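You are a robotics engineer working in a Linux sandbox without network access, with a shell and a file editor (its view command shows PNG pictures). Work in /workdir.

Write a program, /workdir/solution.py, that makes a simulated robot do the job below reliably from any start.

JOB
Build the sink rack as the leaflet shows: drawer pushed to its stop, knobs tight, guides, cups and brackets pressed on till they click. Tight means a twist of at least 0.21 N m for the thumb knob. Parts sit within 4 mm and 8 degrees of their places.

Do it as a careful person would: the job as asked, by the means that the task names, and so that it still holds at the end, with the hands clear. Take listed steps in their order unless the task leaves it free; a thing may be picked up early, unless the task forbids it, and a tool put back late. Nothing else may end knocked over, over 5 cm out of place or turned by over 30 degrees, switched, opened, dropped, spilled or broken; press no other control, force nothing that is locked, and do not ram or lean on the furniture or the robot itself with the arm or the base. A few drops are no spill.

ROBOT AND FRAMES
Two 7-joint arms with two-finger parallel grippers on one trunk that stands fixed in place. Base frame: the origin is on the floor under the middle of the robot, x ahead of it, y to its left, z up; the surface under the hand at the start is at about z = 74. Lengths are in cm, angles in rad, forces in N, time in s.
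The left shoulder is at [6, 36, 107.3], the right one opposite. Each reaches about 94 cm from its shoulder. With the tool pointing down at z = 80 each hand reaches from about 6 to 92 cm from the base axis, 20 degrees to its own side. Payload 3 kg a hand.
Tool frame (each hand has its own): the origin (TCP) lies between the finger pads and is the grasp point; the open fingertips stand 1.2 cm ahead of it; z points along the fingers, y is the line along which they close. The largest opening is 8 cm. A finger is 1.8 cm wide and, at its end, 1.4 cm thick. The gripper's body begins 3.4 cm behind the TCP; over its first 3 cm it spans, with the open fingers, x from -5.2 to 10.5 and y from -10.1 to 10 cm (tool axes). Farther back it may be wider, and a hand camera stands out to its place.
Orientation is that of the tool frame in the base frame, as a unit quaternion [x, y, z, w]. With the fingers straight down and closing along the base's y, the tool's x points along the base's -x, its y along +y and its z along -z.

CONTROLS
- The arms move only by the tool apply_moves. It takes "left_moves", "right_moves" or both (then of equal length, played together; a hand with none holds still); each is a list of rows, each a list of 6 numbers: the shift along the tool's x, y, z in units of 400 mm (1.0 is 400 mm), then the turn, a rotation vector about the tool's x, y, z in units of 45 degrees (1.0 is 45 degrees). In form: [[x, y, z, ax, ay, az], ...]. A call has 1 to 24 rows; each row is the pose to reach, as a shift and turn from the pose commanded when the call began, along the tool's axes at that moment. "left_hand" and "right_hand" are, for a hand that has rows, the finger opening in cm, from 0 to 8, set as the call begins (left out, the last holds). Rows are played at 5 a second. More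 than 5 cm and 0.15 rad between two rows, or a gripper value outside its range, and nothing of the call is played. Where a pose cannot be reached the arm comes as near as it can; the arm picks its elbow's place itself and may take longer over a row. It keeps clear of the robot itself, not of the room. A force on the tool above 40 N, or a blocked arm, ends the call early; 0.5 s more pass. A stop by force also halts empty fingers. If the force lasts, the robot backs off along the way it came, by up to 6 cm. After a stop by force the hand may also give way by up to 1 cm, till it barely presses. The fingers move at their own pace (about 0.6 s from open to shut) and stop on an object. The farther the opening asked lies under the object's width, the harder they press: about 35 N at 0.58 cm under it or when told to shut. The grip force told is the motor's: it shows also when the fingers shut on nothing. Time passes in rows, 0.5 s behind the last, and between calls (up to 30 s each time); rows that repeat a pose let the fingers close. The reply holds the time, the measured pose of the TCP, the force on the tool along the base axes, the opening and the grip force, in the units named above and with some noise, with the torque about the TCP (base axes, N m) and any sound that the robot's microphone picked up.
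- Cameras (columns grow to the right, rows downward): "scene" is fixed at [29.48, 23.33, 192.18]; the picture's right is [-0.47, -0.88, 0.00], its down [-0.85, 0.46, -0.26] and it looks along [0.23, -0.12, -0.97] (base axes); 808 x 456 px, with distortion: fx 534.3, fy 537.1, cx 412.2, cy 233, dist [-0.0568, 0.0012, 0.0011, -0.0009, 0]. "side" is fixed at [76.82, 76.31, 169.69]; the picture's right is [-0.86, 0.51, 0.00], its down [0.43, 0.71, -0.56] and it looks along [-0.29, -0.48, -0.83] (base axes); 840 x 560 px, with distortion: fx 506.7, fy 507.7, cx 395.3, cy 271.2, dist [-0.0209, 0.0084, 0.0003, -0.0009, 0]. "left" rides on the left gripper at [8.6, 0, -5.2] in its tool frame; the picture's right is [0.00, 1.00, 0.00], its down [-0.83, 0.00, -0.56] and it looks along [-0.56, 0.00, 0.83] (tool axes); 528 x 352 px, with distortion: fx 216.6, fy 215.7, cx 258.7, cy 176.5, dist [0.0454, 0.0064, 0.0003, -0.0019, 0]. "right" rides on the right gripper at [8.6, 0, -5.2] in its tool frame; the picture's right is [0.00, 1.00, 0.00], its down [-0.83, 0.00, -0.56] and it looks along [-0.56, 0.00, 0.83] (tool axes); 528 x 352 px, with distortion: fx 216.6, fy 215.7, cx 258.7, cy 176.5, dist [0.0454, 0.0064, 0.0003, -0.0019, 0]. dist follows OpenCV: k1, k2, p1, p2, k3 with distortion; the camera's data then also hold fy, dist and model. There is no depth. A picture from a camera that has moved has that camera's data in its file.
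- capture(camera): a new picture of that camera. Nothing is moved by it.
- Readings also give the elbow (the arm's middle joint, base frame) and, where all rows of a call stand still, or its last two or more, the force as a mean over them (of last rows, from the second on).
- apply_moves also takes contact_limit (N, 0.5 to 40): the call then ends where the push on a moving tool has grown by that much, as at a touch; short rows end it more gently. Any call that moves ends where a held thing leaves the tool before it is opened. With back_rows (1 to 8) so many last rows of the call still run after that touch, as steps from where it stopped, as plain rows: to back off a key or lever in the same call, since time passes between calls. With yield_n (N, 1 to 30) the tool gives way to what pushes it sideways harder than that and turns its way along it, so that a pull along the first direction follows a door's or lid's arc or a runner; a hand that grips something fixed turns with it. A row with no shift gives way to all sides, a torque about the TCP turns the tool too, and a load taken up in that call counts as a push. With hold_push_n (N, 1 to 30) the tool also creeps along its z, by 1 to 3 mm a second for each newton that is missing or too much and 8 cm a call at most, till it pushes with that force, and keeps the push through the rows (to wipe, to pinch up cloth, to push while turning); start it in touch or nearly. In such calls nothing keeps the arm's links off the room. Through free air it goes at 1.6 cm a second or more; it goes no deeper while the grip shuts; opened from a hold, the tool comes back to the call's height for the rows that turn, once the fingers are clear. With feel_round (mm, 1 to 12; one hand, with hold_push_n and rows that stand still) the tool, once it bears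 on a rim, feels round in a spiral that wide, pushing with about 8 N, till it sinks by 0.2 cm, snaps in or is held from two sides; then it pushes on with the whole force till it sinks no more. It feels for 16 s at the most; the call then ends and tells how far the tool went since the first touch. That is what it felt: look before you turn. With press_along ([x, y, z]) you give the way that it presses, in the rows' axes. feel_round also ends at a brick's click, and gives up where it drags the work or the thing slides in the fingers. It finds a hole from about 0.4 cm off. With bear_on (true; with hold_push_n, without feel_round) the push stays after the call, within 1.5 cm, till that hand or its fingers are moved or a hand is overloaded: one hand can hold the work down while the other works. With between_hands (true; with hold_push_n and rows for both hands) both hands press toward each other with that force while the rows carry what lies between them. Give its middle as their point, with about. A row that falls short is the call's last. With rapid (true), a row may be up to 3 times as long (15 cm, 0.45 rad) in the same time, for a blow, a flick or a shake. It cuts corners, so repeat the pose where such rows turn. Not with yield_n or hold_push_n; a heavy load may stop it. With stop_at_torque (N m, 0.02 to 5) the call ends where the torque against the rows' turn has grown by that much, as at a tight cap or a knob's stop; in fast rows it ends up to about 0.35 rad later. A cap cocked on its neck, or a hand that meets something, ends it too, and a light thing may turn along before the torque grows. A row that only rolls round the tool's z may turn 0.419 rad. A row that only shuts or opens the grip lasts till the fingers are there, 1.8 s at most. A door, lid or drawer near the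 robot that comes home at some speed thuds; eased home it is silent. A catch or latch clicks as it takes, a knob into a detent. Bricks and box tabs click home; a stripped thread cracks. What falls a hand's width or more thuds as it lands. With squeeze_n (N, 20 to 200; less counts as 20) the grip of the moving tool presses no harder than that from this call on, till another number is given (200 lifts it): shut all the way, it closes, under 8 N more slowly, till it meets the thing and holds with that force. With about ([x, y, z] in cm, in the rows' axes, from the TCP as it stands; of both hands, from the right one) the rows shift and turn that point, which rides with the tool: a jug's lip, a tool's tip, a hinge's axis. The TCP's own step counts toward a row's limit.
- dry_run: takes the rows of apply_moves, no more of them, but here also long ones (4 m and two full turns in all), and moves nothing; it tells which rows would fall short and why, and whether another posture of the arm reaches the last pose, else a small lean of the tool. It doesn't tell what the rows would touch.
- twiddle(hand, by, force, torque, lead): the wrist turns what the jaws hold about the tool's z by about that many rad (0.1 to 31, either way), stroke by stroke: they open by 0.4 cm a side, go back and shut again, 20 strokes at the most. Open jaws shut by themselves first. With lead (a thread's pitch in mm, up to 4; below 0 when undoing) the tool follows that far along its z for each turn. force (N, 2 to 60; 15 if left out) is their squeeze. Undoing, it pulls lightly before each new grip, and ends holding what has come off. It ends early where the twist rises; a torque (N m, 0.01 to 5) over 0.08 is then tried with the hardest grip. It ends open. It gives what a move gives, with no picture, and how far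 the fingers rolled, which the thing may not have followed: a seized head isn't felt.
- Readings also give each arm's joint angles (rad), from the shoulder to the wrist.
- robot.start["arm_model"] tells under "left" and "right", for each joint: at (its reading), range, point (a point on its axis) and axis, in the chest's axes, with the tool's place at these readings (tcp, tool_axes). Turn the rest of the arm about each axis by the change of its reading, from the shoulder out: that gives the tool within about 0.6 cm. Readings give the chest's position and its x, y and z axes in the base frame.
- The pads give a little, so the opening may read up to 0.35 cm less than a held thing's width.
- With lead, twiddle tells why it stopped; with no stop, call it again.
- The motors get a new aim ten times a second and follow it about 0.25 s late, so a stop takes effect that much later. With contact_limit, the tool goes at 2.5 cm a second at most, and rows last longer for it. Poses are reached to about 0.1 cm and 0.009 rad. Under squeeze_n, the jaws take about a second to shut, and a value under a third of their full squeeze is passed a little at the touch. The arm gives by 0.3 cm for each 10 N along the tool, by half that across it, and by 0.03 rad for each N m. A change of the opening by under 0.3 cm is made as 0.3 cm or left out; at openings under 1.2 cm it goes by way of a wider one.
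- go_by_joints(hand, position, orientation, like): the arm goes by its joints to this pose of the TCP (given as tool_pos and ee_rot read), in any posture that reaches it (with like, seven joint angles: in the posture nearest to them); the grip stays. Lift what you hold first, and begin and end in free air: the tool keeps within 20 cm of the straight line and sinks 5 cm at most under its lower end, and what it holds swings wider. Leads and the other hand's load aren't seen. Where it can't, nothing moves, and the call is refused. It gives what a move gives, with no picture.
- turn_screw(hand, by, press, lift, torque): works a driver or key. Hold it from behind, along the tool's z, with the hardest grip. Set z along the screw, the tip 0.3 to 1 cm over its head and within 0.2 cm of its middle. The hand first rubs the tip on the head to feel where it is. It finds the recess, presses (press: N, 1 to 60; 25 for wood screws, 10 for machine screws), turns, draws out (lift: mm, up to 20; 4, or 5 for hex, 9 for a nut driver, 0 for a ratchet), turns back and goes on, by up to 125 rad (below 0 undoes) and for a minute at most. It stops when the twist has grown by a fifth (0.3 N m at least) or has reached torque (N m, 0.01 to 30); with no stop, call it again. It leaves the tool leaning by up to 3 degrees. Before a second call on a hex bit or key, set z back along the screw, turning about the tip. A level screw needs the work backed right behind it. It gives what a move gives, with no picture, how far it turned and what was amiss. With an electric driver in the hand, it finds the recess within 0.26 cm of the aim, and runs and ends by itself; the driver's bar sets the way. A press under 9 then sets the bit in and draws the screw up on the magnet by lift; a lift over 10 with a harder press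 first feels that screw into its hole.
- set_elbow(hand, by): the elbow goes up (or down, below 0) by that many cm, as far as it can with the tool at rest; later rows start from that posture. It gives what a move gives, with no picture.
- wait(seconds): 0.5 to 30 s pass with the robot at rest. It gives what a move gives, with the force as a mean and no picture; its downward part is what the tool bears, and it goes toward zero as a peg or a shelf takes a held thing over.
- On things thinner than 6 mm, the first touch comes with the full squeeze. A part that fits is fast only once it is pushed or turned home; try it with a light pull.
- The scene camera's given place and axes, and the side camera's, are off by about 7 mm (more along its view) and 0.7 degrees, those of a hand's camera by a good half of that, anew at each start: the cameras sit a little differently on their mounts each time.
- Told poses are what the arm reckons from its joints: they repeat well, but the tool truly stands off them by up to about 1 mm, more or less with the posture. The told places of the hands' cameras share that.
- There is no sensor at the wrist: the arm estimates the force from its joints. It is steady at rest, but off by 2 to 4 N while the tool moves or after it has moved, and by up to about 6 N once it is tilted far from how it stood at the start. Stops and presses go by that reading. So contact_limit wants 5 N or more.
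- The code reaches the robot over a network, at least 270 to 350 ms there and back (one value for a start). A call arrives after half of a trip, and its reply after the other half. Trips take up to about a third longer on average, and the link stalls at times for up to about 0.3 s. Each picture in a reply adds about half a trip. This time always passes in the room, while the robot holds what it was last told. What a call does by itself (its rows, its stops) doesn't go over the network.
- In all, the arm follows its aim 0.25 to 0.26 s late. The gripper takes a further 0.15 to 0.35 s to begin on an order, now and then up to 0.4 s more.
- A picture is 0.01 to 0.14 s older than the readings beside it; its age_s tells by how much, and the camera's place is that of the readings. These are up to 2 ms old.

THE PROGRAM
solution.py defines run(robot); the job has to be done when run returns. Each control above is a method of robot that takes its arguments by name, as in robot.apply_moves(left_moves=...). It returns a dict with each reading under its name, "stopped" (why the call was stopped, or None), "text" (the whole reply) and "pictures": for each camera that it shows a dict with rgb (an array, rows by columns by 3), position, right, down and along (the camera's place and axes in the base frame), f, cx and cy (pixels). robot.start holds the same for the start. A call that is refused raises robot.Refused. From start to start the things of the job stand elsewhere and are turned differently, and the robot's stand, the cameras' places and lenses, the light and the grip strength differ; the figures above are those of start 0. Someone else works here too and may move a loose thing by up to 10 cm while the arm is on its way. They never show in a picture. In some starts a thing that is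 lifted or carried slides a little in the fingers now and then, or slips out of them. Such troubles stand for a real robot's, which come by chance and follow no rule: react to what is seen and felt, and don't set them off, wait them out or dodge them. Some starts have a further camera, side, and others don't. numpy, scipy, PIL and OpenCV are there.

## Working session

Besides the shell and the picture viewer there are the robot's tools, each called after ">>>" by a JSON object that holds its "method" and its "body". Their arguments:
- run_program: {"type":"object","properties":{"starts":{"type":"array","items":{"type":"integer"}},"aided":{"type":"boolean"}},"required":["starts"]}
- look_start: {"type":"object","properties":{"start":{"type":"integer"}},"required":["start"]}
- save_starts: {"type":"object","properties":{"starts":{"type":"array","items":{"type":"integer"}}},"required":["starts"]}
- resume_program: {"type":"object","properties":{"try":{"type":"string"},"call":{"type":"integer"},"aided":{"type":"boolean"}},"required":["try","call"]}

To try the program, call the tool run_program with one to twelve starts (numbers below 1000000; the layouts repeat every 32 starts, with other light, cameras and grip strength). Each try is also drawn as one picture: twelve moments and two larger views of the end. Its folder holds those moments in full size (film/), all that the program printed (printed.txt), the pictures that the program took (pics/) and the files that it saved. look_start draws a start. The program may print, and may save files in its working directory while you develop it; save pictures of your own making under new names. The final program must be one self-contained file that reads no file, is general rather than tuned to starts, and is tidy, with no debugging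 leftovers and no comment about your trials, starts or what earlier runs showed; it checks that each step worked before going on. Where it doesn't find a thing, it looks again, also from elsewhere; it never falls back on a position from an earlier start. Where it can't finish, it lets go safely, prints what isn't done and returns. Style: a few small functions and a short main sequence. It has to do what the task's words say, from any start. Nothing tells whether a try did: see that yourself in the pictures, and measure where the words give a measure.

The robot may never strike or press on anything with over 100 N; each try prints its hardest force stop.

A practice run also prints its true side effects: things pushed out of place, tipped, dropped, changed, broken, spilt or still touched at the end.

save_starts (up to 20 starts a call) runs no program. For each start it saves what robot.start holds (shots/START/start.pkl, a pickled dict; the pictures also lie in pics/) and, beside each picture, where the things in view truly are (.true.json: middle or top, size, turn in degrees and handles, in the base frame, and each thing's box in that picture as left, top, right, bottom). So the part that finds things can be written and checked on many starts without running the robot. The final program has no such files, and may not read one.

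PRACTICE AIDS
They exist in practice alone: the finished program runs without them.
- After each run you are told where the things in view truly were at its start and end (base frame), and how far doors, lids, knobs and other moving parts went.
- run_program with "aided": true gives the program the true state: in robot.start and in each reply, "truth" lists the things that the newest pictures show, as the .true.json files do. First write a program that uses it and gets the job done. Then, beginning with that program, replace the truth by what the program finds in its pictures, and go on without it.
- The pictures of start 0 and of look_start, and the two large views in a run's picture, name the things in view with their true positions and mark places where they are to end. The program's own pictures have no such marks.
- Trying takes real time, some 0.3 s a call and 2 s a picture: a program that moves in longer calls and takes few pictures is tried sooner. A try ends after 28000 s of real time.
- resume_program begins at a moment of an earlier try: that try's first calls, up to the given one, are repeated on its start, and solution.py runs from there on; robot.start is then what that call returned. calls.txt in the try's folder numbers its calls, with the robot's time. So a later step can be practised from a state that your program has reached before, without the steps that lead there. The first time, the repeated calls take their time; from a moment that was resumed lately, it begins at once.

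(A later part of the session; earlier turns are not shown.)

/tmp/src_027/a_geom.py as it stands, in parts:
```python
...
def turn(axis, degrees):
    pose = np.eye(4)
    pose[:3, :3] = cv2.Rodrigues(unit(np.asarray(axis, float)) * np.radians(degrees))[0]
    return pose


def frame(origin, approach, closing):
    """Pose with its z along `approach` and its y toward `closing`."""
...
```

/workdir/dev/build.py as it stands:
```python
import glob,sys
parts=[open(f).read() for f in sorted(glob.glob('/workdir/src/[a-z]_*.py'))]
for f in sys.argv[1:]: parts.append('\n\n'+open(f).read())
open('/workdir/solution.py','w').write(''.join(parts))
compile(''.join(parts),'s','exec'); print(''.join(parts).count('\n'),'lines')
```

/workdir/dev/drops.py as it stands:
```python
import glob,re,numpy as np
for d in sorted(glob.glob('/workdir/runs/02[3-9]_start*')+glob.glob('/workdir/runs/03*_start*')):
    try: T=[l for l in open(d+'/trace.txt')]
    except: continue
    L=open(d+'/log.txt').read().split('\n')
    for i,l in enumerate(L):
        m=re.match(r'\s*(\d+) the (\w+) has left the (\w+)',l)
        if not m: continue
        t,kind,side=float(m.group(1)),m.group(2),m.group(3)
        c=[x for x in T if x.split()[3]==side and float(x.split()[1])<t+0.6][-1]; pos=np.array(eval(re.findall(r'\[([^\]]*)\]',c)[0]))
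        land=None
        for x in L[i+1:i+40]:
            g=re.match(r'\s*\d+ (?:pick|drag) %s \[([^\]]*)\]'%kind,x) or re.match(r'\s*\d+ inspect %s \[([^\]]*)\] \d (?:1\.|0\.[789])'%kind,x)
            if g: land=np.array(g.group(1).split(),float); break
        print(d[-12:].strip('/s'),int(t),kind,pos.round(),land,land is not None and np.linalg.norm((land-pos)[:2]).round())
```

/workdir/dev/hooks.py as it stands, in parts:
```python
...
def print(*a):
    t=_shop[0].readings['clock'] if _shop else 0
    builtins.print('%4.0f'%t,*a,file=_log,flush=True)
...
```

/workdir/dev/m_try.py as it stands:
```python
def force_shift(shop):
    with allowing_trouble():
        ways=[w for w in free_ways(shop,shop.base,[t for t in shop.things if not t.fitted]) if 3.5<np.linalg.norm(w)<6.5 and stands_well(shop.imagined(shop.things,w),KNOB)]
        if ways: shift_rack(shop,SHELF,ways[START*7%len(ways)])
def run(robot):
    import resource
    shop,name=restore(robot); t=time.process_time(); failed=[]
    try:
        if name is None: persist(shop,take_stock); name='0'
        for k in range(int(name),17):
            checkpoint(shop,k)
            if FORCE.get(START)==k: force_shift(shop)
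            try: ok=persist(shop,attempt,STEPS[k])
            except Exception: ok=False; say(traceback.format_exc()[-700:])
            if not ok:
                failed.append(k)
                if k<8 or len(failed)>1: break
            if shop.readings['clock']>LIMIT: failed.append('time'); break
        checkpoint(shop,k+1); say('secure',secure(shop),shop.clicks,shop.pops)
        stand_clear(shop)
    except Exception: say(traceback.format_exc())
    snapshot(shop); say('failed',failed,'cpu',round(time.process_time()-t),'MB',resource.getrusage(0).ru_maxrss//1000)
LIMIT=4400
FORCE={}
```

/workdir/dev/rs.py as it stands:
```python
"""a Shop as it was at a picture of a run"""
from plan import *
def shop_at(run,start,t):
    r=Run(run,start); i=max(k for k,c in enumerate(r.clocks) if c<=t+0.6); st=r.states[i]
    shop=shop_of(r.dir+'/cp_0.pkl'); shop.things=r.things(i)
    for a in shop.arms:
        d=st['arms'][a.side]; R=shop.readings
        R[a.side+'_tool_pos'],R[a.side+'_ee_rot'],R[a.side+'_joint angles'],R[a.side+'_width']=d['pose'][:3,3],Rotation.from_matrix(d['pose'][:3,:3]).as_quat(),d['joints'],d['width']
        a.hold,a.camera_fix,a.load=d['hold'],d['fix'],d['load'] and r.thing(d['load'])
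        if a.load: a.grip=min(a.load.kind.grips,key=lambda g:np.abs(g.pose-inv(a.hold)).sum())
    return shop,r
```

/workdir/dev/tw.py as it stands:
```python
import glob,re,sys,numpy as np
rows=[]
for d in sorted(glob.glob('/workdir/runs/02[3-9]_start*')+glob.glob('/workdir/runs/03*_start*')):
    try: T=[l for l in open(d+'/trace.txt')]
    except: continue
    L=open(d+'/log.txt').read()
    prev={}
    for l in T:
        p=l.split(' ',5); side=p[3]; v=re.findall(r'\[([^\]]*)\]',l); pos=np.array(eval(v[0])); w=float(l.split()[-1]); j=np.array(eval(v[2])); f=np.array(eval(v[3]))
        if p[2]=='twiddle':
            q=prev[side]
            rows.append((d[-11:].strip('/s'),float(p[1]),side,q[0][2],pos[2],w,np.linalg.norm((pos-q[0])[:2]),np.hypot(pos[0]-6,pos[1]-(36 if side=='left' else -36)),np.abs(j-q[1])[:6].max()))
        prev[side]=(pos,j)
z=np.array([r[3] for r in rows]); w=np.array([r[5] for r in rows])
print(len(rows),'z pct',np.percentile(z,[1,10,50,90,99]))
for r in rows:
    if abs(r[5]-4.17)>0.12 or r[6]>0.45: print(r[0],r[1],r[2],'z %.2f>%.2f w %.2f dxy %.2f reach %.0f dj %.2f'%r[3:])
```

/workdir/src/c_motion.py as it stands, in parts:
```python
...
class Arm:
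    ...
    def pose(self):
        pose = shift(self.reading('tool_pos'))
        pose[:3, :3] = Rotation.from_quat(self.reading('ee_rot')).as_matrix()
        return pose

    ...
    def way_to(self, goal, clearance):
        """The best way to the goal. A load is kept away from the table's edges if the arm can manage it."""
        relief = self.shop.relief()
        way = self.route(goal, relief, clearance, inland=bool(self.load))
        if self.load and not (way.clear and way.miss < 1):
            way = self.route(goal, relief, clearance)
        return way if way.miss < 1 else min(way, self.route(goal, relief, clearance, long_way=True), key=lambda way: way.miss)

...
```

```bash
cd /workdir; python dev/build.py; cd dev; python names.py; cat > t_bow.py <<'E'
from rs import *
shop,r=shop_at(27,85,2130); arm=shop.arms[0]; print(arm.load, arm.pose[:3,3])
goal=frame((70,-22,98),(0.15,-0.94,-0.31),(-.9,0,-.3))
for g in (goal,goal@turn(Z,90),goal@turn(Z,180),goal@turn(Z,270)):
    t=time.time(); w=arm.way_to(g,2); print(round(time.time()-t,2),w.miss,w.clear,len(w.rise)); print([tuple(int(v) for v in p[:3,3].round()) for p in w.poses[::3]])
E
python t_bow.py
```

```text
2544 lines
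undefined brief in press
undefined brief in tighten
unused ['run']
args all 1316
args all 2218
args all 342
args all 1092
args all 1956
Thing(kind=Kind(name='knob', shape=<lib.Shape object at 0x7fc554d1df50>, cues=[('brass', (0, 0, 1.1), 2), ('dark', (0, 0, 3.5), 3)], rests=[array([[ 0.,  0.,  1.,  0.],
       [ 0.,  1.,  0.,  0.],
       [-1.,  0.,  0.,  0.],
       [ 0.,  0.,  0.,  1.]]), array([[1., 0., 0., 0.],
       [0., 1., 0., 0.],
       [0., 0., 1., 0.],
       [0., 0., 0., 1.]]), array([[-1.,  0.,  0.,  0.],
       [ 0.,  1.,  0.,  0.],
       [-0.,  0., -1.,  0.],
       [ 0.,  0.,  0.,  1.]])], leans=[array([[ 0.24,  0.  ,  0.97,  0.  ],
       [ 0.  ,  1.  ,  0.  ,  0.  ],
       [-0.97,  0.  ,  0.24,  0.  ],
       [ 0.  ,  0.  ,  0.  ,  1.  ]]), array([[ 0.44,  0.  ,  0.9 ,  0.  ],
       [ 0.  ,  1.  ,  0.  ,  0.  ],
       [-0.9 ,  0.  ,  0.44,  0.  ],
       [ 0.  ,  0.  ,  0.  ,  1.  ]]), array([[-0.22,  0.  ,  0.97,  0.  ],
       [ 0.  ,  1.  ,  0.  ,  0.  ],
       [-0.97,  0.  , -0.22,  0.  ],
       [ 0.  ,  0.  ,  0.  ,  1.  ]])], grips=[Grip(pose=array([[-1. ,  0. ,  0. ,  0. ],
       [ 0. ,  1. ,  0. ,  0. ],
       [ 0. ,  0. , -1. ,  3.5],
       [ 0. ,  0. ,  0. ,  1. ]]), width=2.8, cost=0.0, fits=True, play=0.7, give=0.45, family=0), Grip(pose=array([[-0.92, -0.38,  0.  ,  0.  ],
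       [-0.38,  0.92,  0.  ,  0.  ],
       [ 0.  ,  0.  , -1.  ,  3.5 ],
       [ 0.  ,  0.  ,  0.  ,  1.  ]]), width=2.8, cost=0.0, fits=True, play=0.7, give=0.45, family=0), Grip(pose=array([[-0.71, -0.71,  0.  ,  0.  ],
       [-0.71,  0.71,  0.  ,  0.  ],
       [ 0.  ,  0.  , -1.  ,  3.5 ],
       [ 0.  ,  0.  ,  0.  ,  1.  ]]), width=2.8, cost=0.0, fits=True, play=0.7, give=0.45, family=0), Grip(pose=array([[-0.38, -0.92,  0.  ,  0.  ],
       [-0.92,  0.38,  0.  ,  0.  ],
       [ 0.  ,  0.  , -1.  ,  3.5 ],
       [ 0.  ,  0.  ,  0.  ,  1.  ]]), width=2.8, cost=0.0, fits=True, play=0.7, give=0.45, family=0), Grip(pose=array([[-0. , -1. ,  0. ,  0. ],
       [-1. ,  0. ,  0. ,  0. ],
       [ 0. ,  0. , -1. ,  3.5],
       [ 0. ,  0. ,  0. ,  1. ]]), width=2.8, cost=0.0, fits=True, play=0.7, give=0.45, family=0), Grip(pose=array([[ 0.38, -0.92,  0.  ,  0.  ],
       [-0.92, -0.38,  0.  ,  0.  ],
       [ 0.  ,  0.  , -1.  ,  3.5 ],
       [ 0.  ,  0.  ,  0.  ,  1.  ]]), width=2.8, cost=0.0, fits=True, play=0.7, give=0.45, family=0), Grip(pose=array([[ 0.71, -0.71,  0.  ,  0.  ],
       [-0.71, -0.71,  0.  ,  0.  ],
       [ 0.  ,  0.  , -1.  ,  3.5 ],
       [ 0.  ,  0.  ,  0.  ,  1.  ]]), width=2.8, cost=0.0, fits=True, play=0.7, give=0.45, family=0), Grip(pose=array([[ 0.92, -0.38,  0.  ,  0.  ],
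       [-0.38, -0.92,  0.  ,  0.  ],
       [ 0.  ,  0.  , -1.  ,  3.5 ],
       [ 0.  ,  0.  ,  0.  ,  1.  ]]), width=2.8, cost=0.0, fits=True, play=0.7, give=0.45, family=0), Grip(pose=array([[ 1. , -0. ,  0. ,  0. ],
       [-0. , -1. ,  0. ,  0. ],
       [ 0. ,  0. , -1. ,  3.5],
       [ 0. ,  0. ,  0. ,  1. ]]), width=2.8, cost=0.0, fits=True, play=0.7, give=0.45, family=0), Grip(pose=array([[ 0.92,  0.38,  0.  ,  0.  ],
       [ 0.38, -0.92,  0.  ,  0.  ],
       [ 0.  ,  0.  , -1.  ,  3.5 ],
       [ 0.  ,  0.  ,  0.  ,  1.  ]]), width=2.8, cost=0.0, fits=True, play=0.7, give=0.45, family=0), Grip(pose=array([[ 0.71,  0.71,  0.  ,  0.  ],
       [ 0.71, -0.71,  0.  ,  0.  ],
       [ 0.  ,  0.  , -1.  ,  3.5 ],
       [ 0.  ,  0.  ,  0.  ,  1.  ]]), width=2.8, cost=0.0, fits=True, play=0.7, give=0.45, family=0), Grip(pose=array([[ 0.38,  0.92,  0.  ,  0.  ],
       [ 0.92, -0.38,  0.  ,  0.  ],
       [ 0.  ,  0.  , -1.  ,  3.5 ],
       [ 0.  ,  0.  ,  0.  ,  1.  ]]), width=2.8, cost=0.0, fits=True, play=0.7, give=0.45, family=0), Grip(pose=array([[ 0. ,  1. ,  0. ,  0. ],
       [ 1. , -0. ,  0. ,  0. ],
       [ 0. ,  0. , -1. ,  3.5],
       [ 0. ,  0. ,  0. ,  1. ]]), width=2.8, cost=0.0, fits=True, play=0.7, give=0.45, family=0), Grip(pose=array([[-0.38,  0.92,  0.  ,  0.  ],
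       [ 0.92,  0.38,  0.  ,  0.  ],
       [ 0.  ,  0.  , -1.  ,  3.5 ],
       [ 0.  ,  0.  ,  0.  ,  1.  ]]), width=2.8, cost=0.0, fits=True, play=0.7, give=0.45, family=0), Grip(pose=array([[-0.71,  0.71,  0.  ,  0.  ],
       [ 0.71,  0.71,  0.  ,  0.  ],
       [ 0.  ,  0.  , -1.  ,  3.5 ],
       [ 0.  ,  0.  ,  0.  ,  1.  ]]), width=2.8, cost=0.0, fits=True, play=0.7, give=0.45, family=0), Grip(pose=array([[-0.92,  0.38,  0.  ,  0.  ],
       [ 0.38,  0.92,  0.  ,  0.  ],
       [ 0.  ,  0.  , -1.  ,  3.5 ],
       [ 0.  ,  0.  ,  0.  ,  1.  ]]), width=2.8, cost=0.0, fits=True, play=0.7, give=0.45, family=0), Grip(pose=array([[ 0.  ,  0.  , -1.  ,  0.25],
       [ 0.  ,  1.  ,  0.  ,  0.  ],
       [ 1.  ,  0.  ,  0.  ,  3.1 ],
       [ 0.  ,  0.  ,  0.  ,  1.  ]]), width=2.8, cost=0.0, fits=False, play=0.7, give=0.45, family=2), Grip(pose=array([[ 0.  , -0.38, -0.92,  0.23],
       [ 0.  ,  0.92, -0.38,  0.1 ],
       [ 1.  ,  0.  ,  0.  ,  3.1 ],
       [ 0.  ,  0.  ,  0.  ,  1.  ]]), width=2.8, cost=0.0, fits=False, play=0.7, give=0.45, family=2), Grip(pose=array([[ 0.  , -0.71, -0.71,  0.18],
       [ 0.  ,  0.71, -0.71,  0.18],
       [ 1.  ,  0.  ,  0.  ,  3.1 ],
       [ 0.  ,  0.  ,  0.  ,  1.  ]]), width=2.8, cost=0.0, fits=False, play=0.7, give=0.45, family=2), Grip(pose=array([[ 0.  , -0.92, -0.38,  0.1 ],
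       [ 0.  ,  0.38, -0.92,  0.23],
       [ 1.  ,  0.  ,  0.  ,  3.1 ],
       [ 0.  ,  0.  ,  0.  ,  1.  ]]), width=2.8, cost=0.0, fits=False, play=0.7, give=0.45, family=2), Grip(pose=array([[ 0.  , -1.  , -0.  ,  0.  ],
       [ 0.  ,  0.  , -1.  ,  0.25],
       [ 1.  ,  0.  ,  0.  ,  3.1 ],
       [ 0.  ,  0.  ,  0.  ,  1.  ]]), width=2.8, cost=0.0, fits=False, play=0.7, give=0.45, family=2), Grip(pose=array([[ 0.  , -0.92,  0.38, -0.1 ],
       [ 0.  , -0.38, -0.92,  0.23],
       [ 1.  ,  0.  ,  0.  ,  3.1 ],
       [ 0.  ,  0.  ,  0.  ,  1.  ]]), width=2.8, cost=0.0, fits=False, play=0.7, give=0.45, family=2), Grip(pose=array([[ 0.  , -0.71,  0.71, -0.18],
       [ 0.  , -0.71, -0.71,  0.18],
       [ 1.  ,  0.  ,  0.  ,  3.1 ],
       [ 0.  ,  0.  ,  0.  ,  1.  ]]), width=2.8, cost=0.0, fits=False, play=0.7, give=0.45, family=2), Grip(pose=array([[ 0.  , -0.38,  0.92, -0.23],
       [ 0.  , -0.92, -0.38,  0.1 ],
       [ 1.  ,  0.  ,  0.  ,  3.1 ],
       [ 0.  ,  0.  ,  0.  ,  1.  ]]), width=2.8, cost=0.0, fits=False, play=0.7, give=0.45, family=2), Grip(pose=array([[ 0.  , -0.  ,  1.  , -0.25],
       [ 0.  , -1.  , -0.  ,  0.  ],
       [ 1.  ,  0.  ,  0.  ,  3.1 ],
       [ 0.  ,  0.  ,  0.  ,  1.  ]]), width=2.8, cost=0.0, fits=False, play=0.7, give=0.45, family=2), Grip(pose=array([[ 0.  ,  0.38,  0.92, -0.23],
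       [ 0.  , -0.92,  0.38, -0.1 ],
       [ 1.  ,  0.  ,  0.  ,  3.1 ],
       [ 0.  ,  0.  ,  0.  ,  1.  ]]), width=2.8, cost=0.0, fits=False, play=0.7, give=0.45, family=2), Grip(pose=array([[ 0.  ,  0.71,  0.71, -0.18],
       [ 0.  , -0.71,  0.71, -0.18],
       [ 1.  ,  0.  ,  0.  ,  3.1 ],
       [ 0.  ,  0.  ,  0.  ,  1.  ]]), width=2.8, cost=0.0, fits=False, play=0.7, give=0.45, family=2), Grip(pose=array([[ 0.  ,  0.92,  0.38, -0.1 ],
       [ 0.  , -0.38,  0.92, -0.23],
       [ 1.  ,  0.  ,  0.  ,  3.1 ],
       [ 0.  ,  0.  ,  0.  ,  1.  ]]), width=2.8, cost=0.0, fits=False, play=0.7, give=0.45, family=2), Grip(pose=array([[ 0.  ,  1.  ,  0.  , -0.  ],
       [ 0.  , -0.  ,  1.  , -0.25],
       [ 1.  ,  0.  ,  0.  ,  3.1 ],
       [ 0.  ,  0.  ,  0.  ,  1.  ]]), width=2.8, cost=0.0, fits=False, play=0.7, give=0.45, family=2), Grip(pose=array([[ 0.  ,  0.92, -0.38,  0.1 ],
       [ 0.  ,  0.38,  0.92, -0.23],
       [ 1.  ,  0.  ,  0.  ,  3.1 ],
       [ 0.  ,  0.  ,  0.  ,  1.  ]]), width=2.8, cost=0.0, fits=False, play=0.7, give=0.45, family=2), Grip(pose=array([[ 0.  ,  0.71, -0.71,  0.18],
       [ 0.  ,  0.71,  0.71, -0.18],
       [ 1.  ,  0.  ,  0.  ,  3.1 ],
       [ 0.  ,  0.  ,  0.  ,  1.  ]]), width=2.8, cost=0.0, fits=False, play=0.7, give=0.45, family=2), Grip(pose=array([[ 0.  ,  0.38, -0.92,  0.23],
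       [ 0.  ,  0.92,  0.38, -0.1 ],
       [ 1.  ,  0.  ,  0.  ,  3.1 ],
       [ 0.  ,  0.  ,  0.  ,  1.  ]]), width=2.8, cost=0.0, fits=False, play=0.7, give=0.45, family=2), Grip(pose=array([[ 0.  ,  0.  , -1.  ,  0.25],
       [ 0.  , -1.  ,  0.  ,  0.  ],
       [-1.  , -0.  ,  0.  ,  3.1 ],
       [ 0.  ,  0.  ,  0.  ,  1.  ]]), width=2.8, cost=0.0, fits=False, play=0.7, give=0.45, family=3), Grip(pose=array([[-0.  ,  0.38, -0.92,  0.23],
       [ 0.  , -0.92, -0.38,  0.1 ],
       [-1.  , -0.  ,  0.  ,  3.1 ],
       [ 0.  ,  0.  ,  0.  ,  1.  ]]), width=2.8, cost=0.0, fits=False, play=0.7, give=0.45, family=3), Grip(pose=array([[-0.  ,  0.71, -0.71,  0.18],
       [ 0.  , -0.71, -0.71,  0.18],
       [-1.  , -0.  ,  0.  ,  3.1 ],
       [ 0.  ,  0.  ,  0.  ,  1.  ]]), width=2.8, cost=0.0, fits=False, play=0.7, give=0.45, family=3), Grip(pose=array([[-0.  ,  0.92, -0.38,  0.1 ],
       [ 0.  , -0.38, -0.92,  0.23],
       [-1.  , -0.  ,  0.  ,  3.1 ],
       [ 0.  ,  0.  ,  0.  ,  1.  ]]), width=2.8, cost=0.0, fits=False, play=0.7, give=0.45, family=3), Grip(pose=array([[-0.  ,  1.  , -0.  ,  0.  ],
       [ 0.  , -0.  , -1.  ,  0.25],
       [-1.  , -0.  ,  0.  ,  3.1 ],
       [ 0.  ,  0.  ,  0.  ,  1.  ]]), width=2.8, cost=0.0, fits=False, play=0.7, give=0.45, family=3), Grip(pose=array([[-0.  ,  0.92,  0.38, -0.1 ],
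       [-0.  ,  0.38, -0.92,  0.23],
       [-1.  , -0.  ,  0.  ,  3.1 ],
       [ 0.  ,  0.  ,  0.  ,  1.  ]]), width=2.8, cost=0.0, fits=False, play=0.7, give=0.45, family=3), Grip(pose=array([[-0.  ,  0.71,  0.71, -0.18],
       [-0.  ,  0.71, -0.71,  0.18],
       [-1.  , -0.  ,  0.  ,  3.1 ],
       [ 0.  ,  0.  ,  0.  ,  1.  ]]), width=2.8, cost=0.0, fits=False, play=0.7, give=0.45, family=3), Grip(pose=array([[-0.  ,  0.38,  0.92, -0.23],
       [-0.  ,  0.92, -0.38,  0.1 ],
       [-1.  , -0.  ,  0.  ,  3.1 ],
       [ 0.  ,  0.  ,  0.  ,  1.  ]]), width=2.8, cost=0.0, fits=False, play=0.7, give=0.45, family=3), Grip(pose=array([[-0.  ,  0.  ,  1.  , -0.25],
       [-0.  ,  1.  , -0.  ,  0.  ],
       [-1.  , -0.  ,  0.  ,  3.1 ],
       [ 0.  ,  0.  ,  0.  ,  1.  ]]), width=2.8, cost=0.0, fits=False, play=0.7, give=0.45, family=3), Grip(pose=array([[ 0.  , -0.38,  0.92, -0.23],
       [-0.  ,  0.92,  0.38, -0.1 ],
       [-1.  , -0.  ,  0.  ,  3.1 ],
       [ 0.  ,  0.  ,  0.  ,  1.  ]]), width=2.8, cost=0.0, fits=False, play=0.7, give=0.45, family=3), Grip(pose=array([[ 0.  , -0.71,  0.71, -0.18],
       [-0.  ,  0.71,  0.71, -0.18],
       [-1.  , -0.  ,  0.  ,  3.1 ],
       [ 0.  ,  0.  ,  0.  ,  1.  ]]), width=2.8, cost=0.0, fits=False, play=0.7, give=0.45, family=3), Grip(pose=array([[ 0.  , -0.92,  0.38, -0.1 ],
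       [-0.  ,  0.38,  0.92, -0.23],
       [-1.  , -0.  ,  0.  ,  3.1 ],
       [ 0.  ,  0.  ,  0.  ,  1.  ]]), width=2.8, cost=0.0, fits=False, play=0.7, give=0.45, family=3), Grip(pose=array([[ 0.  , -1.  ,  0.  , -0.  ],
       [-0.  ,  0.  ,  1.  , -0.25],
       [-1.  , -0.  ,  0.  ,  3.1 ],
       [ 0.  ,  0.  ,  0.  ,  1.  ]]), width=2.8, cost=0.0, fits=False, play=0.7, give=0.45, family=3), Grip(pose=array([[ 0.  , -0.92, -0.38,  0.1 ],
       [ 0.  , -0.38,  0.92, -0.23],
       [-1.  , -0.  ,  0.  ,  3.1 ],
       [ 0.  ,  0.  ,  0.  ,  1.  ]]), width=2.8, cost=0.0, fits=False, play=0.7, give=0.45, family=3), Grip(pose=array([[ 0.  , -0.71, -0.71,  0.18],
       [ 0.  , -0.71,  0.71, -0.18],
       [-1.  , -0.  ,  0.  ,  3.1 ],
       [ 0.  ,  0.  ,  0.  ,  1.  ]]), width=2.8, cost=0.0, fits=False, play=0.7, give=0.45, family=3), Grip(pose=array([[ 0.  , -0.38, -0.92,  0.23],
       [ 0.  , -0.92,  0.38, -0.1 ],
       [-1.  , -0.  ,  0.  ,  3.1 ],
       [ 0.  ,  0.  ,  0.  ,  1.  ]]), width=2.8, cost=0.0, fits=False, play=0.7, give=0.45, family=3), Grip(pose=array([[ 0.26,  0.  , -0.97,  0.44],
       [ 0.  ,  1.  ,  0.  ,  0.  ],
       [ 0.97,  0.  ,  0.26,  3.1 ],
       [ 0.  ,  0.  ,  0.  ,  1.  ]]), width=2.8, cost=0.375, fits=False, play=0.7, give=0.45, family=4), Grip(pose=array([[ 0.24, -0.38, -0.89,  0.41],
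       [ 0.1 ,  0.92, -0.37,  0.17],
       [ 0.97,  0.  ,  0.26,  3.1 ],
       [ 0.  ,  0.  ,  0.  ,  1.  ]]), width=2.8, cost=0.375, fits=False, play=0.7, give=0.45, family=4), Grip(pose=array([[ 0.18, -0.71, -0.68,  0.31],
       [ 0.18,  0.71, -0.68,  0.31],
       [ 0.97,  0.  ,  0.26,  3.1 ],
       [ 0.  ,  0.  ,  0.  ,  1.  ]]), width=2.8, cost=0.375, fits=False, play=0.7, give=0.45, family=4), Grip(pose=array([[ 0.1 , -0.92, -0.37,  0.17],
       [ 0.24,  0.38, -0.89,  0.41],
       [ 0.97,  0.  ,  0.26,  3.1 ],
       [ 0.  ,  0.  ,  0.  ,  1.  ]]), width=2.8, cost=0.375, fits=False, play=0.7, give=0.45, family=4), Grip(pose=array([[ 0.  , -1.  , -0.  ,  0.  ],
       [ 0.26,  0.  , -0.97,  0.44],
       [ 0.97,  0.  ,  0.26,  3.1 ],
       [ 0.  ,  0.  ,  0.  ,  1.  ]]), width=2.8, cost=0.375, fits=False, play=0.7, give=0.45, family=4), Grip(pose=array([[-0.1 , -0.92,  0.37, -0.17],
       [ 0.24, -0.38, -0.89,  0.41],
       [ 0.97,  0.  ,  0.26,  3.1 ],
       [ 0.  ,  0.  ,  0.  ,  1.  ]]), width=2.8, cost=0.375, fits=False, play=0.7, give=0.45, family=4), Grip(pose=array([[-0.18, -0.71,  0.68, -0.31],
       [ 0.18, -0.71, -0.68,  0.31],
       [ 0.97,  0.  ,  0.26,  3.1 ],
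       [ 0.  ,  0.  ,  0.  ,  1.  ]]), width=2.8, cost=0.375, fits=False, play=0.7, give=0.45, family=4), Grip(pose=array([[-0.24, -0.38,  0.89, -0.41],
       [ 0.1 , -0.92, -0.37,  0.17],
       [ 0.97,  0.  ,  0.26,  3.1 ],
       [ 0.  ,  0.  ,  0.  ,  1.  ]]), width=2.8, cost=0.375, fits=False, play=0.7, give=0.45, family=4), Grip(pose=array([[-0.26, -0.  ,  0.97, -0.44],
       [ 0.  , -1.  , -0.  ,  0.  ],
       [ 0.97,  0.  ,  0.26,  3.1 ],
       [ 0.  ,  0.  ,  0.  ,  1.  ]]), width=2.8, cost=0.375, fits=False, play=0.7, give=0.45, family=4), Grip(pose=array([[-0.24,  0.38,  0.89, -0.41],
       [-0.1 , -0.92,  0.37, -0.17],
       [ 0.97,  0.  ,  0.26,  3.1 ],
       [ 0.  ,  0.  ,  0.  ,  1.  ]]), width=2.8, cost=0.375, fits=False, play=0.7, give=0.45, family=4), Grip(pose=array([[-0.18,  0.71,  0.68, -0.31],
       [-0.18, -0.71,  0.68, -0.31],
       [ 0.97,  0.  ,  0.26,  3.1 ],
       [ 0.  ,  0.  ,  0.  ,  1.  ]]), width=2.8, cost=0.375, fits=False, play=0.7, give=0.45, family=4), Grip(pose=array([[-0.1 ,  0.92,  0.37, -0.17],
       [-0.24, -0.38,  0.89, -0.41],
       [ 0.97,  0.  ,  0.26,  3.1 ],
       [ 0.  ,  0.  ,  0.  ,  1.  ]]), width=2.8, cost=0.375, fits=False, play=0.7, give=0.45, family=4), Grip(pose=array([[-0.  ,  1.  ,  0.  , -0.  ],
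       [-0.26, -0.  ,  0.97, -0.44],
       [ 0.97,  0.  ,  0.26,  3.1 ],
       [ 0.  ,  0.  ,  0.  ,  1.  ]]), width=2.8, cost=0.375, fits=False, play=0.7, give=0.45, family=4), Grip(pose=array([[ 0.1 ,  0.92, -0.37,  0.17],
       [-0.24,  0.38,  0.89, -0.41],
       [ 0.97,  0.  ,  0.26,  3.1 ],
       [ 0.  ,  0.  ,  0.  ,  1.  ]]), width=2.8, cost=0.375, fits=False, play=0.7, give=0.45, family=4), Grip(pose=array([[ 0.18,  0.71, -0.68,  0.31],
< truncated lines 215-931 >
...5, family=26), Grip(pose=array([[-0.71,  0.  , -0.7 ,  0.19],
       [-0.7 ,  0.  ,  0.71, -0.46],
       [ 0.  ,  1.  ,  0.  ,  1.88],
       [ 0.  ,  0.  ,  0.  ,  1.  ]]), width=3.76, cost=2.05, fits=False, play=0.7, give=0.85, family=26), Grip(pose=array([[-0.39,  0.  , -0.92,  0.35],
       [-0.92,  0.  ,  0.39, -0.35],
       [ 0.  ,  1.  ,  0.  ,  1.88],
       [ 0.  ,  0.  ,  0.  ,  1.  ]]), width=3.76, cost=2.05, fits=False, play=0.7, give=0.85, family=26), Grip(pose=array([[-0.01,  0.  , -1.  ,  0.46],
       [-1.  ,  0.  ,  0.01, -0.19],
       [ 0.  ,  1.  ,  0.  ,  1.88],
       [ 0.  ,  0.  ,  0.  ,  1.  ]]), width=3.76, cost=2.05, fits=False, play=0.7, give=0.85, family=26), Grip(pose=array([[-0.37, -0.  , -0.93,  0.5 ],
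       [ 0.93,  0.  , -0.37,  0.  ],
       [ 0.  , -1.  ,  0.  ,  1.88],
       [ 0.  ,  0.  ,  0.  ,  1.  ]]), width=3.76, cost=2.05, fits=False, play=0.7, give=0.85, family=27), Grip(pose=array([[-0.7 , -0.  , -0.71,  0.46],
       [ 0.71,  0.  , -0.7 ,  0.19],
       [ 0.  , -1.  ,  0.  ,  1.88],
       [ 0.  ,  0.  ,  0.  ,  1.  ]]), width=3.76, cost=2.05, fits=False, play=0.7, give=0.85, family=27), Grip(pose=array([[-0.92, -0.  , -0.39,  0.35],
       [ 0.39,  0.  , -0.92,  0.35],
       [ 0.  , -1.  ,  0.  ,  1.88],
       [ 0.  ,  0.  ,  0.  ,  1.  ]]), width=3.76, cost=2.05, fits=False, play=0.7, give=0.85, family=27), Grip(pose=array([[-1.  , -0.  , -0.01,  0.19],
       [ 0.01,  0.  , -1.  ,  0.46],
       [ 0.  , -1.  ,  0.  ,  1.88],
       [ 0.  ,  0.  ,  0.  ,  1.  ]]), width=3.76, cost=2.05, fits=False, play=0.7, give=0.85, family=27), Grip(pose=array([[-0.93, -0.  ,  0.37,  0.  ],
       [-0.37, -0.  , -0.93,  0.5 ],
       [ 0.  , -1.  ,  0.  ,  1.88],
       [ 0.  ,  0.  ,  0.  ,  1.  ]]), width=3.76, cost=2.05, fits=False, play=0.7, give=0.85, family=27), Grip(pose=array([[-0.71, -0.  ,  0.7 , -0.19],
       [-0.7 , -0.  , -0.71,  0.46],
       [ 0.  , -1.  ,  0.  ,  1.88],
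       [ 0.  ,  0.  ,  0.  ,  1.  ]]), width=3.76, cost=2.05, fits=False, play=0.7, give=0.85, family=27), Grip(pose=array([[-0.39, -0.  ,  0.92, -0.35],
       [-0.92, -0.  , -0.39,  0.35],
       [ 0.  , -1.  ,  0.  ,  1.88],
       [ 0.  ,  0.  ,  0.  ,  1.  ]]), width=3.76, cost=2.05, fits=False, play=0.7, give=0.85, family=27), Grip(pose=array([[-0.01, -0.  ,  1.  , -0.46],
       [-1.  , -0.  , -0.01,  0.19],
       [ 0.  , -1.  ,  0.  ,  1.88],
       [ 0.  ,  0.  ,  0.  ,  1.  ]]), width=3.76, cost=2.05, fits=False, play=0.7, give=0.85, family=27), Grip(pose=array([[ 0.37,  0.  ,  0.93, -0.5 ],
       [-0.93, -0.  ,  0.37,  0.  ],
       [ 0.  , -1.  ,  0.  ,  1.88],
       [ 0.  ,  0.  ,  0.  ,  1.  ]]), width=3.76, cost=2.05, fits=False, play=0.7, give=0.85, family=27), Grip(pose=array([[ 0.7 ,  0.  ,  0.71, -0.46],
       [-0.71, -0.  ,  0.7 , -0.19],
       [ 0.  , -1.  ,  0.  ,  1.88],
       [ 0.  ,  0.  ,  0.  ,  1.  ]]), width=3.76, cost=2.05, fits=False, play=0.7, give=0.85, family=27), Grip(pose=array([[ 0.92,  0.  ,  0.39, -0.35],
       [-0.39, -0.  ,  0.92, -0.35],
       [ 0.  , -1.  ,  0.  ,  1.88],
       [ 0.  ,  0.  ,  0.  ,  1.  ]]), width=3.76, cost=2.05, fits=False, play=0.7, give=0.85, family=27), Grip(pose=array([[ 1.  ,  0.  ,  0.01, -0.19],
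       [-0.01, -0.  ,  1.  , -0.46],
       [ 0.  , -1.  ,  0.  ,  1.88],
       [ 0.  ,  0.  ,  0.  ,  1.  ]]), width=3.76, cost=2.05, fits=False, play=0.7, give=0.85, family=27), Grip(pose=array([[ 0.93,  0.  , -0.37, -0.  ],
       [ 0.37,  0.  ,  0.93, -0.5 ],
       [ 0.  , -1.  ,  0.  ,  1.88],
       [ 0.  ,  0.  ,  0.  ,  1.  ]]), width=3.76, cost=2.05, fits=False, play=0.7, give=0.85, family=27), Grip(pose=array([[ 0.71,  0.  , -0.7 ,  0.19],
       [ 0.7 ,  0.  ,  0.71, -0.46],
       [ 0.  , -1.  ,  0.  ,  1.88],
       [ 0.  ,  0.  ,  0.  ,  1.  ]]), width=3.76, cost=2.05, fits=False, play=0.7, give=0.85, family=27), Grip(pose=array([[ 0.39,  0.  , -0.92,  0.35],
       [ 0.92,  0.  ,  0.39, -0.35],
       [ 0.  , -1.  ,  0.  ,  1.88],
       [ 0.  ,  0.  ,  0.  ,  1.  ]]), width=3.76, cost=2.05, fits=False, play=0.7, give=0.85, family=27), Grip(pose=array([[ 0.01,  0.  , -1.  ,  0.46],
       [ 1.  ,  0.  ,  0.01, -0.19],
       [ 0.  , -1.  ,  0.  ,  1.88],
       [ 0.  ,  0.  ,  0.  ,  1.  ]]), width=3.76, cost=2.05, fits=False, play=0.7, give=0.85, family=27), Grip(pose=array([[-0.37,  0.  , -0.93,  0.5 ],
       [-0.93,  0.  ,  0.37,  0.  ],
       [ 0.  ,  1.  ,  0.  ,  1.88],
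       [ 0.  ,  0.  ,  0.  ,  1.  ]]), width=3.76, cost=2.05, fits=False, play=0.7, give=0.85, family=28), Grip(pose=array([[ 0.01,  0.  , -1.  ,  0.46],
       [-1.  ,  0.  , -0.01,  0.19],
       [ 0.  ,  1.  ,  0.  ,  1.88],
       [ 0.  ,  0.  ,  0.  ,  1.  ]]), width=3.76, cost=2.05, fits=False, play=0.7, give=0.85, family=28), Grip(pose=array([[ 0.39,  0.  , -0.92,  0.35],
       [-0.92,  0.  , -0.39,  0.35],
       [ 0.  ,  1.  ,  0.  ,  1.88],
       [ 0.  ,  0.  ,  0.  ,  1.  ]]), width=3.76, cost=2.05, fits=False, play=0.7, give=0.85, family=28), Grip(pose=array([[ 0.71,  0.  , -0.7 ,  0.19],
       [-0.7 ,  0.  , -0.71,  0.46],
       [ 0.  ,  1.  ,  0.  ,  1.88],
       [ 0.  ,  0.  ,  0.  ,  1.  ]]), width=3.76, cost=2.05, fits=False, play=0.7, give=0.85, family=28), Grip(pose=array([[ 0.93,  0.  , -0.37,  0.  ],
       [-0.37,  0.  , -0.93,  0.5 ],
       [ 0.  ,  1.  ,  0.  ,  1.88],
       [ 0.  ,  0.  ,  0.  ,  1.  ]]), width=3.76, cost=2.05, fits=False, play=0.7, give=0.85, family=28), Grip(pose=array([[ 1.  ,  0.  ,  0.01, -0.19],
       [ 0.01,  0.  , -1.  ,  0.46],
       [ 0.  ,  1.  ,  0.  ,  1.88],
       [ 0.  ,  0.  ,  0.  ,  1.  ]]), width=3.76, cost=2.05, fits=False, play=0.7, give=0.85, family=28), Grip(pose=array([[ 0.92,  0.  ,  0.39, -0.35],
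       [ 0.39,  0.  , -0.92,  0.35],
       [ 0.  ,  1.  ,  0.  ,  1.88],
       [ 0.  ,  0.  ,  0.  ,  1.  ]]), width=3.76, cost=2.05, fits=False, play=0.7, give=0.85, family=28), Grip(pose=array([[ 0.7 ,  0.  ,  0.71, -0.46],
       [ 0.71,  0.  , -0.7 ,  0.19],
       [ 0.  ,  1.  ,  0.  ,  1.88],
       [ 0.  ,  0.  ,  0.  ,  1.  ]]), width=3.76, cost=2.05, fits=False, play=0.7, give=0.85, family=28), Grip(pose=array([[ 0.37,  0.  ,  0.93, -0.5 ],
       [ 0.93,  0.  , -0.37,  0.  ],
       [ 0.  ,  1.  ,  0.  ,  1.88],
       [ 0.  ,  0.  ,  0.  ,  1.  ]]), width=3.76, cost=2.05, fits=False, play=0.7, give=0.85, family=28), Grip(pose=array([[-0.01,  0.  ,  1.  , -0.46],
       [ 1.  ,  0.  ,  0.01, -0.19],
       [ 0.  ,  1.  ,  0.  ,  1.88],
       [ 0.  ,  0.  ,  0.  ,  1.  ]]), width=3.76, cost=2.05, fits=False, play=0.7, give=0.85, family=28), Grip(pose=array([[-0.39,  0.  ,  0.92, -0.35],
       [ 0.92,  0.  ,  0.39, -0.35],
       [ 0.  ,  1.  ,  0.  ,  1.88],
       [ 0.  ,  0.  ,  0.  ,  1.  ]]), width=3.76, cost=2.05, fits=False, play=0.7, give=0.85, family=28), Grip(pose=array([[-0.71,  0.  ,  0.7 , -0.19],
       [ 0.7 ,  0.  ,  0.71, -0.46],
       [ 0.  ,  1.  ,  0.  ,  1.88],
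       [ 0.  ,  0.  ,  0.  ,  1.  ]]), width=3.76, cost=2.05, fits=False, play=0.7, give=0.85, family=28), Grip(pose=array([[-0.93,  0.  ,  0.37, -0.  ],
       [ 0.37,  0.  ,  0.93, -0.5 ],
       [ 0.  ,  1.  ,  0.  ,  1.88],
       [ 0.  ,  0.  ,  0.  ,  1.  ]]), width=3.76, cost=2.05, fits=False, play=0.7, give=0.85, family=28), Grip(pose=array([[-1.  ,  0.  , -0.01,  0.19],
       [-0.01,  0.  ,  1.  , -0.46],
       [ 0.  ,  1.  ,  0.  ,  1.88],
       [ 0.  ,  0.  ,  0.  ,  1.  ]]), width=3.76, cost=2.05, fits=False, play=0.7, give=0.85, family=28), Grip(pose=array([[-0.92,  0.  , -0.39,  0.35],
       [-0.39,  0.  ,  0.92, -0.35],
       [ 0.  ,  1.  ,  0.  ,  1.88],
       [ 0.  ,  0.  ,  0.  ,  1.  ]]), width=3.76, cost=2.05, fits=False, play=0.7, give=0.85, family=28), Grip(pose=array([[-0.7 ,  0.  , -0.71,  0.46],
       [-0.71,  0.  ,  0.7 , -0.19],
       [ 0.  ,  1.  ,  0.  ,  1.88],
       [ 0.  ,  0.  ,  0.  ,  1.  ]]), width=3.76, cost=2.05, fits=False, play=0.7, give=0.85, family=28), Grip(pose=array([[ 0.37,  0.  , -0.93,  0.5 ],
       [ 0.93,  0.  ,  0.37,  0.  ],
       [ 0.  , -1.  ,  0.  ,  1.88],
       [ 0.  ,  0.  ,  0.  ,  1.  ]]), width=3.76, cost=2.05, fits=False, play=0.7, give=0.85, family=29), Grip(pose=array([[-0.01, -0.  , -1.  ,  0.46],
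       [ 1.  ,  0.  , -0.01,  0.19],
       [ 0.  , -1.  ,  0.  ,  1.88],
       [ 0.  ,  0.  ,  0.  ,  1.  ]]), width=3.76, cost=2.05, fits=False, play=0.7, give=0.85, family=29), Grip(pose=array([[-0.39, -0.  , -0.92,  0.35],
       [ 0.92,  0.  , -0.39,  0.35],
       [ 0.  , -1.  ,  0.  ,  1.88],
       [ 0.  ,  0.  ,  0.  ,  1.  ]]), width=3.76, cost=2.05, fits=False, play=0.7, give=0.85, family=29), Grip(pose=array([[-0.71, -0.  , -0.7 ,  0.19],
       [ 0.7 ,  0.  , -0.71,  0.46],
       [ 0.  , -1.  ,  0.  ,  1.88],
       [ 0.  ,  0.  ,  0.  ,  1.  ]]), width=3.76, cost=2.05, fits=False, play=0.7, give=0.85, family=29), Grip(pose=array([[-0.93, -0.  , -0.37,  0.  ],
       [ 0.37,  0.  , -0.93,  0.5 ],
       [ 0.  , -1.  ,  0.  ,  1.88],
       [ 0.  ,  0.  ,  0.  ,  1.  ]]), width=3.76, cost=2.05, fits=False, play=0.7, give=0.85, family=29), Grip(pose=array([[-1.  , -0.  ,  0.01, -0.19],
       [-0.01, -0.  , -1.  ,  0.46],
       [ 0.  , -1.  ,  0.  ,  1.88],
       [ 0.  ,  0.  ,  0.  ,  1.  ]]), width=3.76, cost=2.05, fits=False, play=0.7, give=0.85, family=29), Grip(pose=array([[-0.92, -0.  ,  0.39, -0.35],
       [-0.39, -0.  , -0.92,  0.35],
       [ 0.  , -1.  ,  0.  ,  1.88],
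       [ 0.  ,  0.  ,  0.  ,  1.  ]]), width=3.76, cost=2.05, fits=False, play=0.7, give=0.85, family=29), Grip(pose=array([[-0.7 , -0.  ,  0.71, -0.46],
       [-0.71, -0.  , -0.7 ,  0.19],
       [ 0.  , -1.  ,  0.  ,  1.88],
       [ 0.  ,  0.  ,  0.  ,  1.  ]]), width=3.76, cost=2.05, fits=False, play=0.7, give=0.85, family=29), Grip(pose=array([[-0.37, -0.  ,  0.93, -0.5 ],
       [-0.93, -0.  , -0.37,  0.  ],
       [ 0.  , -1.  ,  0.  ,  1.88],
       [ 0.  ,  0.  ,  0.  ,  1.  ]]), width=3.76, cost=2.05, fits=False, play=0.7, give=0.85, family=29), Grip(pose=array([[ 0.01,  0.  ,  1.  , -0.46],
       [-1.  , -0.  ,  0.01, -0.19],
       [ 0.  , -1.  ,  0.  ,  1.88],
       [ 0.  ,  0.  ,  0.  ,  1.  ]]), width=3.76, cost=2.05, fits=False, play=0.7, give=0.85, family=29), Grip(pose=array([[ 0.39,  0.  ,  0.92, -0.35],
       [-0.92, -0.  ,  0.39, -0.35],
       [ 0.  , -1.  ,  0.  ,  1.88],
       [ 0.  ,  0.  ,  0.  ,  1.  ]]), width=3.76, cost=2.05, fits=False, play=0.7, give=0.85, family=29), Grip(pose=array([[ 0.71,  0.  ,  0.7 , -0.19],
       [-0.7 , -0.  ,  0.71, -0.46],
       [ 0.  , -1.  ,  0.  ,  1.88],
       [ 0.  ,  0.  ,  0.  ,  1.  ]]), width=3.76, cost=2.05, fits=False, play=0.7, give=0.85, family=29), Grip(pose=array([[ 0.93,  0.  ,  0.37, -0.  ],
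       [-0.37, -0.  ,  0.93, -0.5 ],
       [ 0.  , -1.  ,  0.  ,  1.88],
       [ 0.  ,  0.  ,  0.  ,  1.  ]]), width=3.76, cost=2.05, fits=False, play=0.7, give=0.85, family=29), Grip(pose=array([[ 1.  ,  0.  , -0.01,  0.19],
       [ 0.01,  0.  ,  1.  , -0.46],
       [ 0.  , -1.  ,  0.  ,  1.88],
       [ 0.  ,  0.  ,  0.  ,  1.  ]]), width=3.76, cost=2.05, fits=False, play=0.7, give=0.85, family=29), Grip(pose=array([[ 0.92,  0.  , -0.39,  0.35],
       [ 0.39,  0.  ,  0.92, -0.35],
       [ 0.  , -1.  ,  0.  ,  1.88],
       [ 0.  ,  0.  ,  0.  ,  1.  ]]), width=3.76, cost=2.05, fits=False, play=0.7, give=0.85, family=29), Grip(pose=array([[ 0.7 ,  0.  , -0.71,  0.46],
       [ 0.71,  0.  ,  0.7 , -0.19],
       [ 0.  , -1.  ,  0.  ,  1.88],
       [ 0.  ,  0.  ,  0.  ,  1.  ]]), width=3.76, cost=2.05, fits=False, play=0.7, give=0.85, family=29)], alike=[array([[1., 0., 0., 0.],
       [0., 1., 0., 0.],
       [0., 0., 1., 0.],
       [0., 0., 0., 1.]]), array([[ 0.92, -0.38,  0.  ,  0.  ],
       [ 0.38,  0.92,  0.  ,  0.  ],
       [ 0.  ,  0.  ,  1.  ,  0.  ],
       [ 0.  ,  0.  ,  0.  ,  1.  ]]), array([[ 0.71, -0.71,  0.  ,  0.  ],
       [ 0.71,  0.71,  0.  ,  0.  ],
       [ 0.  ,  0.  ,  1.  ,  0.  ],
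       [ 0.  ,  0.  ,  0.  ,  1.  ]]), array([[ 0.38, -0.92,  0.  ,  0.  ],
       [ 0.92,  0.38,  0.  ,  0.  ],
       [ 0.  ,  0.  ,  1.  ,  0.  ],
       [ 0.  ,  0.  ,  0.  ,  1.  ]]), array([[ 0., -1.,  0.,  0.],
       [ 1.,  0.,  0.,  0.],
       [ 0.,  0.,  1.,  0.],
       [ 0.,  0.,  0.,  1.]]), array([[-0.38, -0.92,  0.  ,  0.  ],
       [ 0.92, -0.38,  0.  ,  0.  ],
       [ 0.  ,  0.  ,  1.  ,  0.  ],
       [ 0.  ,  0.  ,  0.  ,  1.  ]]), array([[-0.71, -0.71,  0.  ,  0.  ],
       [ 0.71, -0.71,  0.  ,  0.  ],
       [ 0.  ,  0.  ,  1.  ,  0.  ],
       [ 0.  ,  0.  ,  0.  ,  1.  ]]), array([[-0.92, -0.38,  0.  ,  0.  ],
       [ 0.38, -0.92,  0.  ,  0.  ],
       [ 0.  ,  0.  ,  1.  ,  0.  ],
       [ 0.  ,  0.  ,  0.  ,  1.  ]]), array([[-1., -0.,  0.,  0.],
       [ 0., -1.,  0.,  0.],
       [ 0.,  0.,  1.,  0.],
       [ 0.,  0.,  0.,  1.]]), array([[-0.92,  0.38,  0.  ,  0.  ],
       [-0.38, -0.92,  0.  ,  0.  ],
       [ 0.  ,  0.  ,  1.  ,  0.  ],
       [ 0.  ,  0.  ,  0.  ,  1.  ]]), array([[-0.71,  0.71,  0.  ,  0.  ],
       [-0.71, -0.71,  0.  ,  0.  ],
       [ 0.  ,  0.  ,  1.  ,  0.  ],
       [ 0.  ,  0.  ,  0.  ,  1.  ]]), array([[-0.38,  0.92,  0.  ,  0.  ],
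       [-0.92, -0.38,  0.  ,  0.  ],
       [ 0.  ,  0.  ,  1.  ,  0.  ],
       [ 0.  ,  0.  ,  0.  ,  1.  ]]), array([[-0.,  1.,  0.,  0.],
       [-1., -0.,  0.,  0.],
       [ 0.,  0.,  1.,  0.],
       [ 0.,  0.,  0.,  1.]]), array([[ 0.38,  0.92,  0.  ,  0.  ],
       [-0.92,  0.38,  0.  ,  0.  ],
       [ 0.  ,  0.  ,  1.  ,  0.  ],
       [ 0.  ,  0.  ,  0.  ,  1.  ]]), array([[ 0.71,  0.71,  0.  ,  0.  ],
       [-0.71,  0.71,  0.  ,  0.  ],
       [ 0.  ,  0.  ,  1.  ,  0.  ],
       [ 0.  ,  0.  ,  0.  ,  1.  ]]), array([[ 0.92,  0.38,  0.  ,  0.  ],
       [-0.38,  0.92,  0.  ,  0.  ],
       [ 0.  ,  0.  ,  1.  ,  0.  ],
       [ 0.  ,  0.  ,  0.  ,  1.  ]])], spin=array([0., 0., 1.]), yaws=range(0, 360, 15), margin=0.05, twins=(), dark_parts=(), plain=0.55), pose=array([[ 0.  , -0.86, -0.51, 52.96],
       [ 0.  ,  0.51, -0.86, 43.49],
       [ 1.  ,  0.  ,  0.  , 75.38],
       [ 0.  ,  0.  ,  0.  ,  1.  ]]), fitted=False, stuck=[]) [51.87 41.92 81.88]
0.05 0.004419589371918829 True 3
[(55, 40, 86), (65, 33, 91), (67, 27, 96), (67, 21, 97), (67, 14, 98), (67, 8, 98), (67, 1, 99), (67, -5, 99), (67, -11, 99), (69, -18, 98), (70, -22, 98)]
0.06 0.003954269074636949 False 3
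[(52, 40, 86), (54, 33, 89), (56, 27, 92), (58, 21, 95), (60, 14, 97), (62, 8, 98), (63, 1, 99), (65, -5, 99), (67, -11, 99), (69, -18, 98), (70, -22, 98)]
0.03 0.004203103904521974 True 3
[(55, 40, 86), (65, 33, 92), (67, 27, 96), (67, 21, 97), (67, 14, 98), (67, 8, 98), (67, 1, 99), (67, -5, 99), (67, -11, 99), (69, -18, 98), (70, -22, 98)]
0.08 10.044755978747087 False 3
[(52, 40, 85), (54, 33, 88), (56, 27, 92), (58, 21, 95), (60, 14, 96), (62, 8, 96), (63, 1, 97), (65, -5, 98), (67, -11, 99), (69, -18, 98), (70, -22, 98)]
```

```bash
cd /workdir; echo "Kind.__repr__=lambda s:s.name; Thing.__repr__=lambda s:'%s%s'%(s.kind.name,s.middle.round(1))" >> dev/lib.py; tail -5 dev/lib.py | cut -c1-200
python dev/build.py dev/hooks.py dev/m_try.py
```

```text
"""loads the src modules into one namespace"""
import glob as _g
for _f in sorted(_g.glob('/workdir/src/[a-z]_*.py')): exec(compile(open(_f).read(),_f,'exec'),globals())
np.set_printoptions(precision=2,suppress=True,linewidth=200)
Kind.__repr__=lambda s:s.name; Thing.__repr__=lambda s:'%s%s'%(s.kind.name,s.middle.round(1))
2643 lines
```

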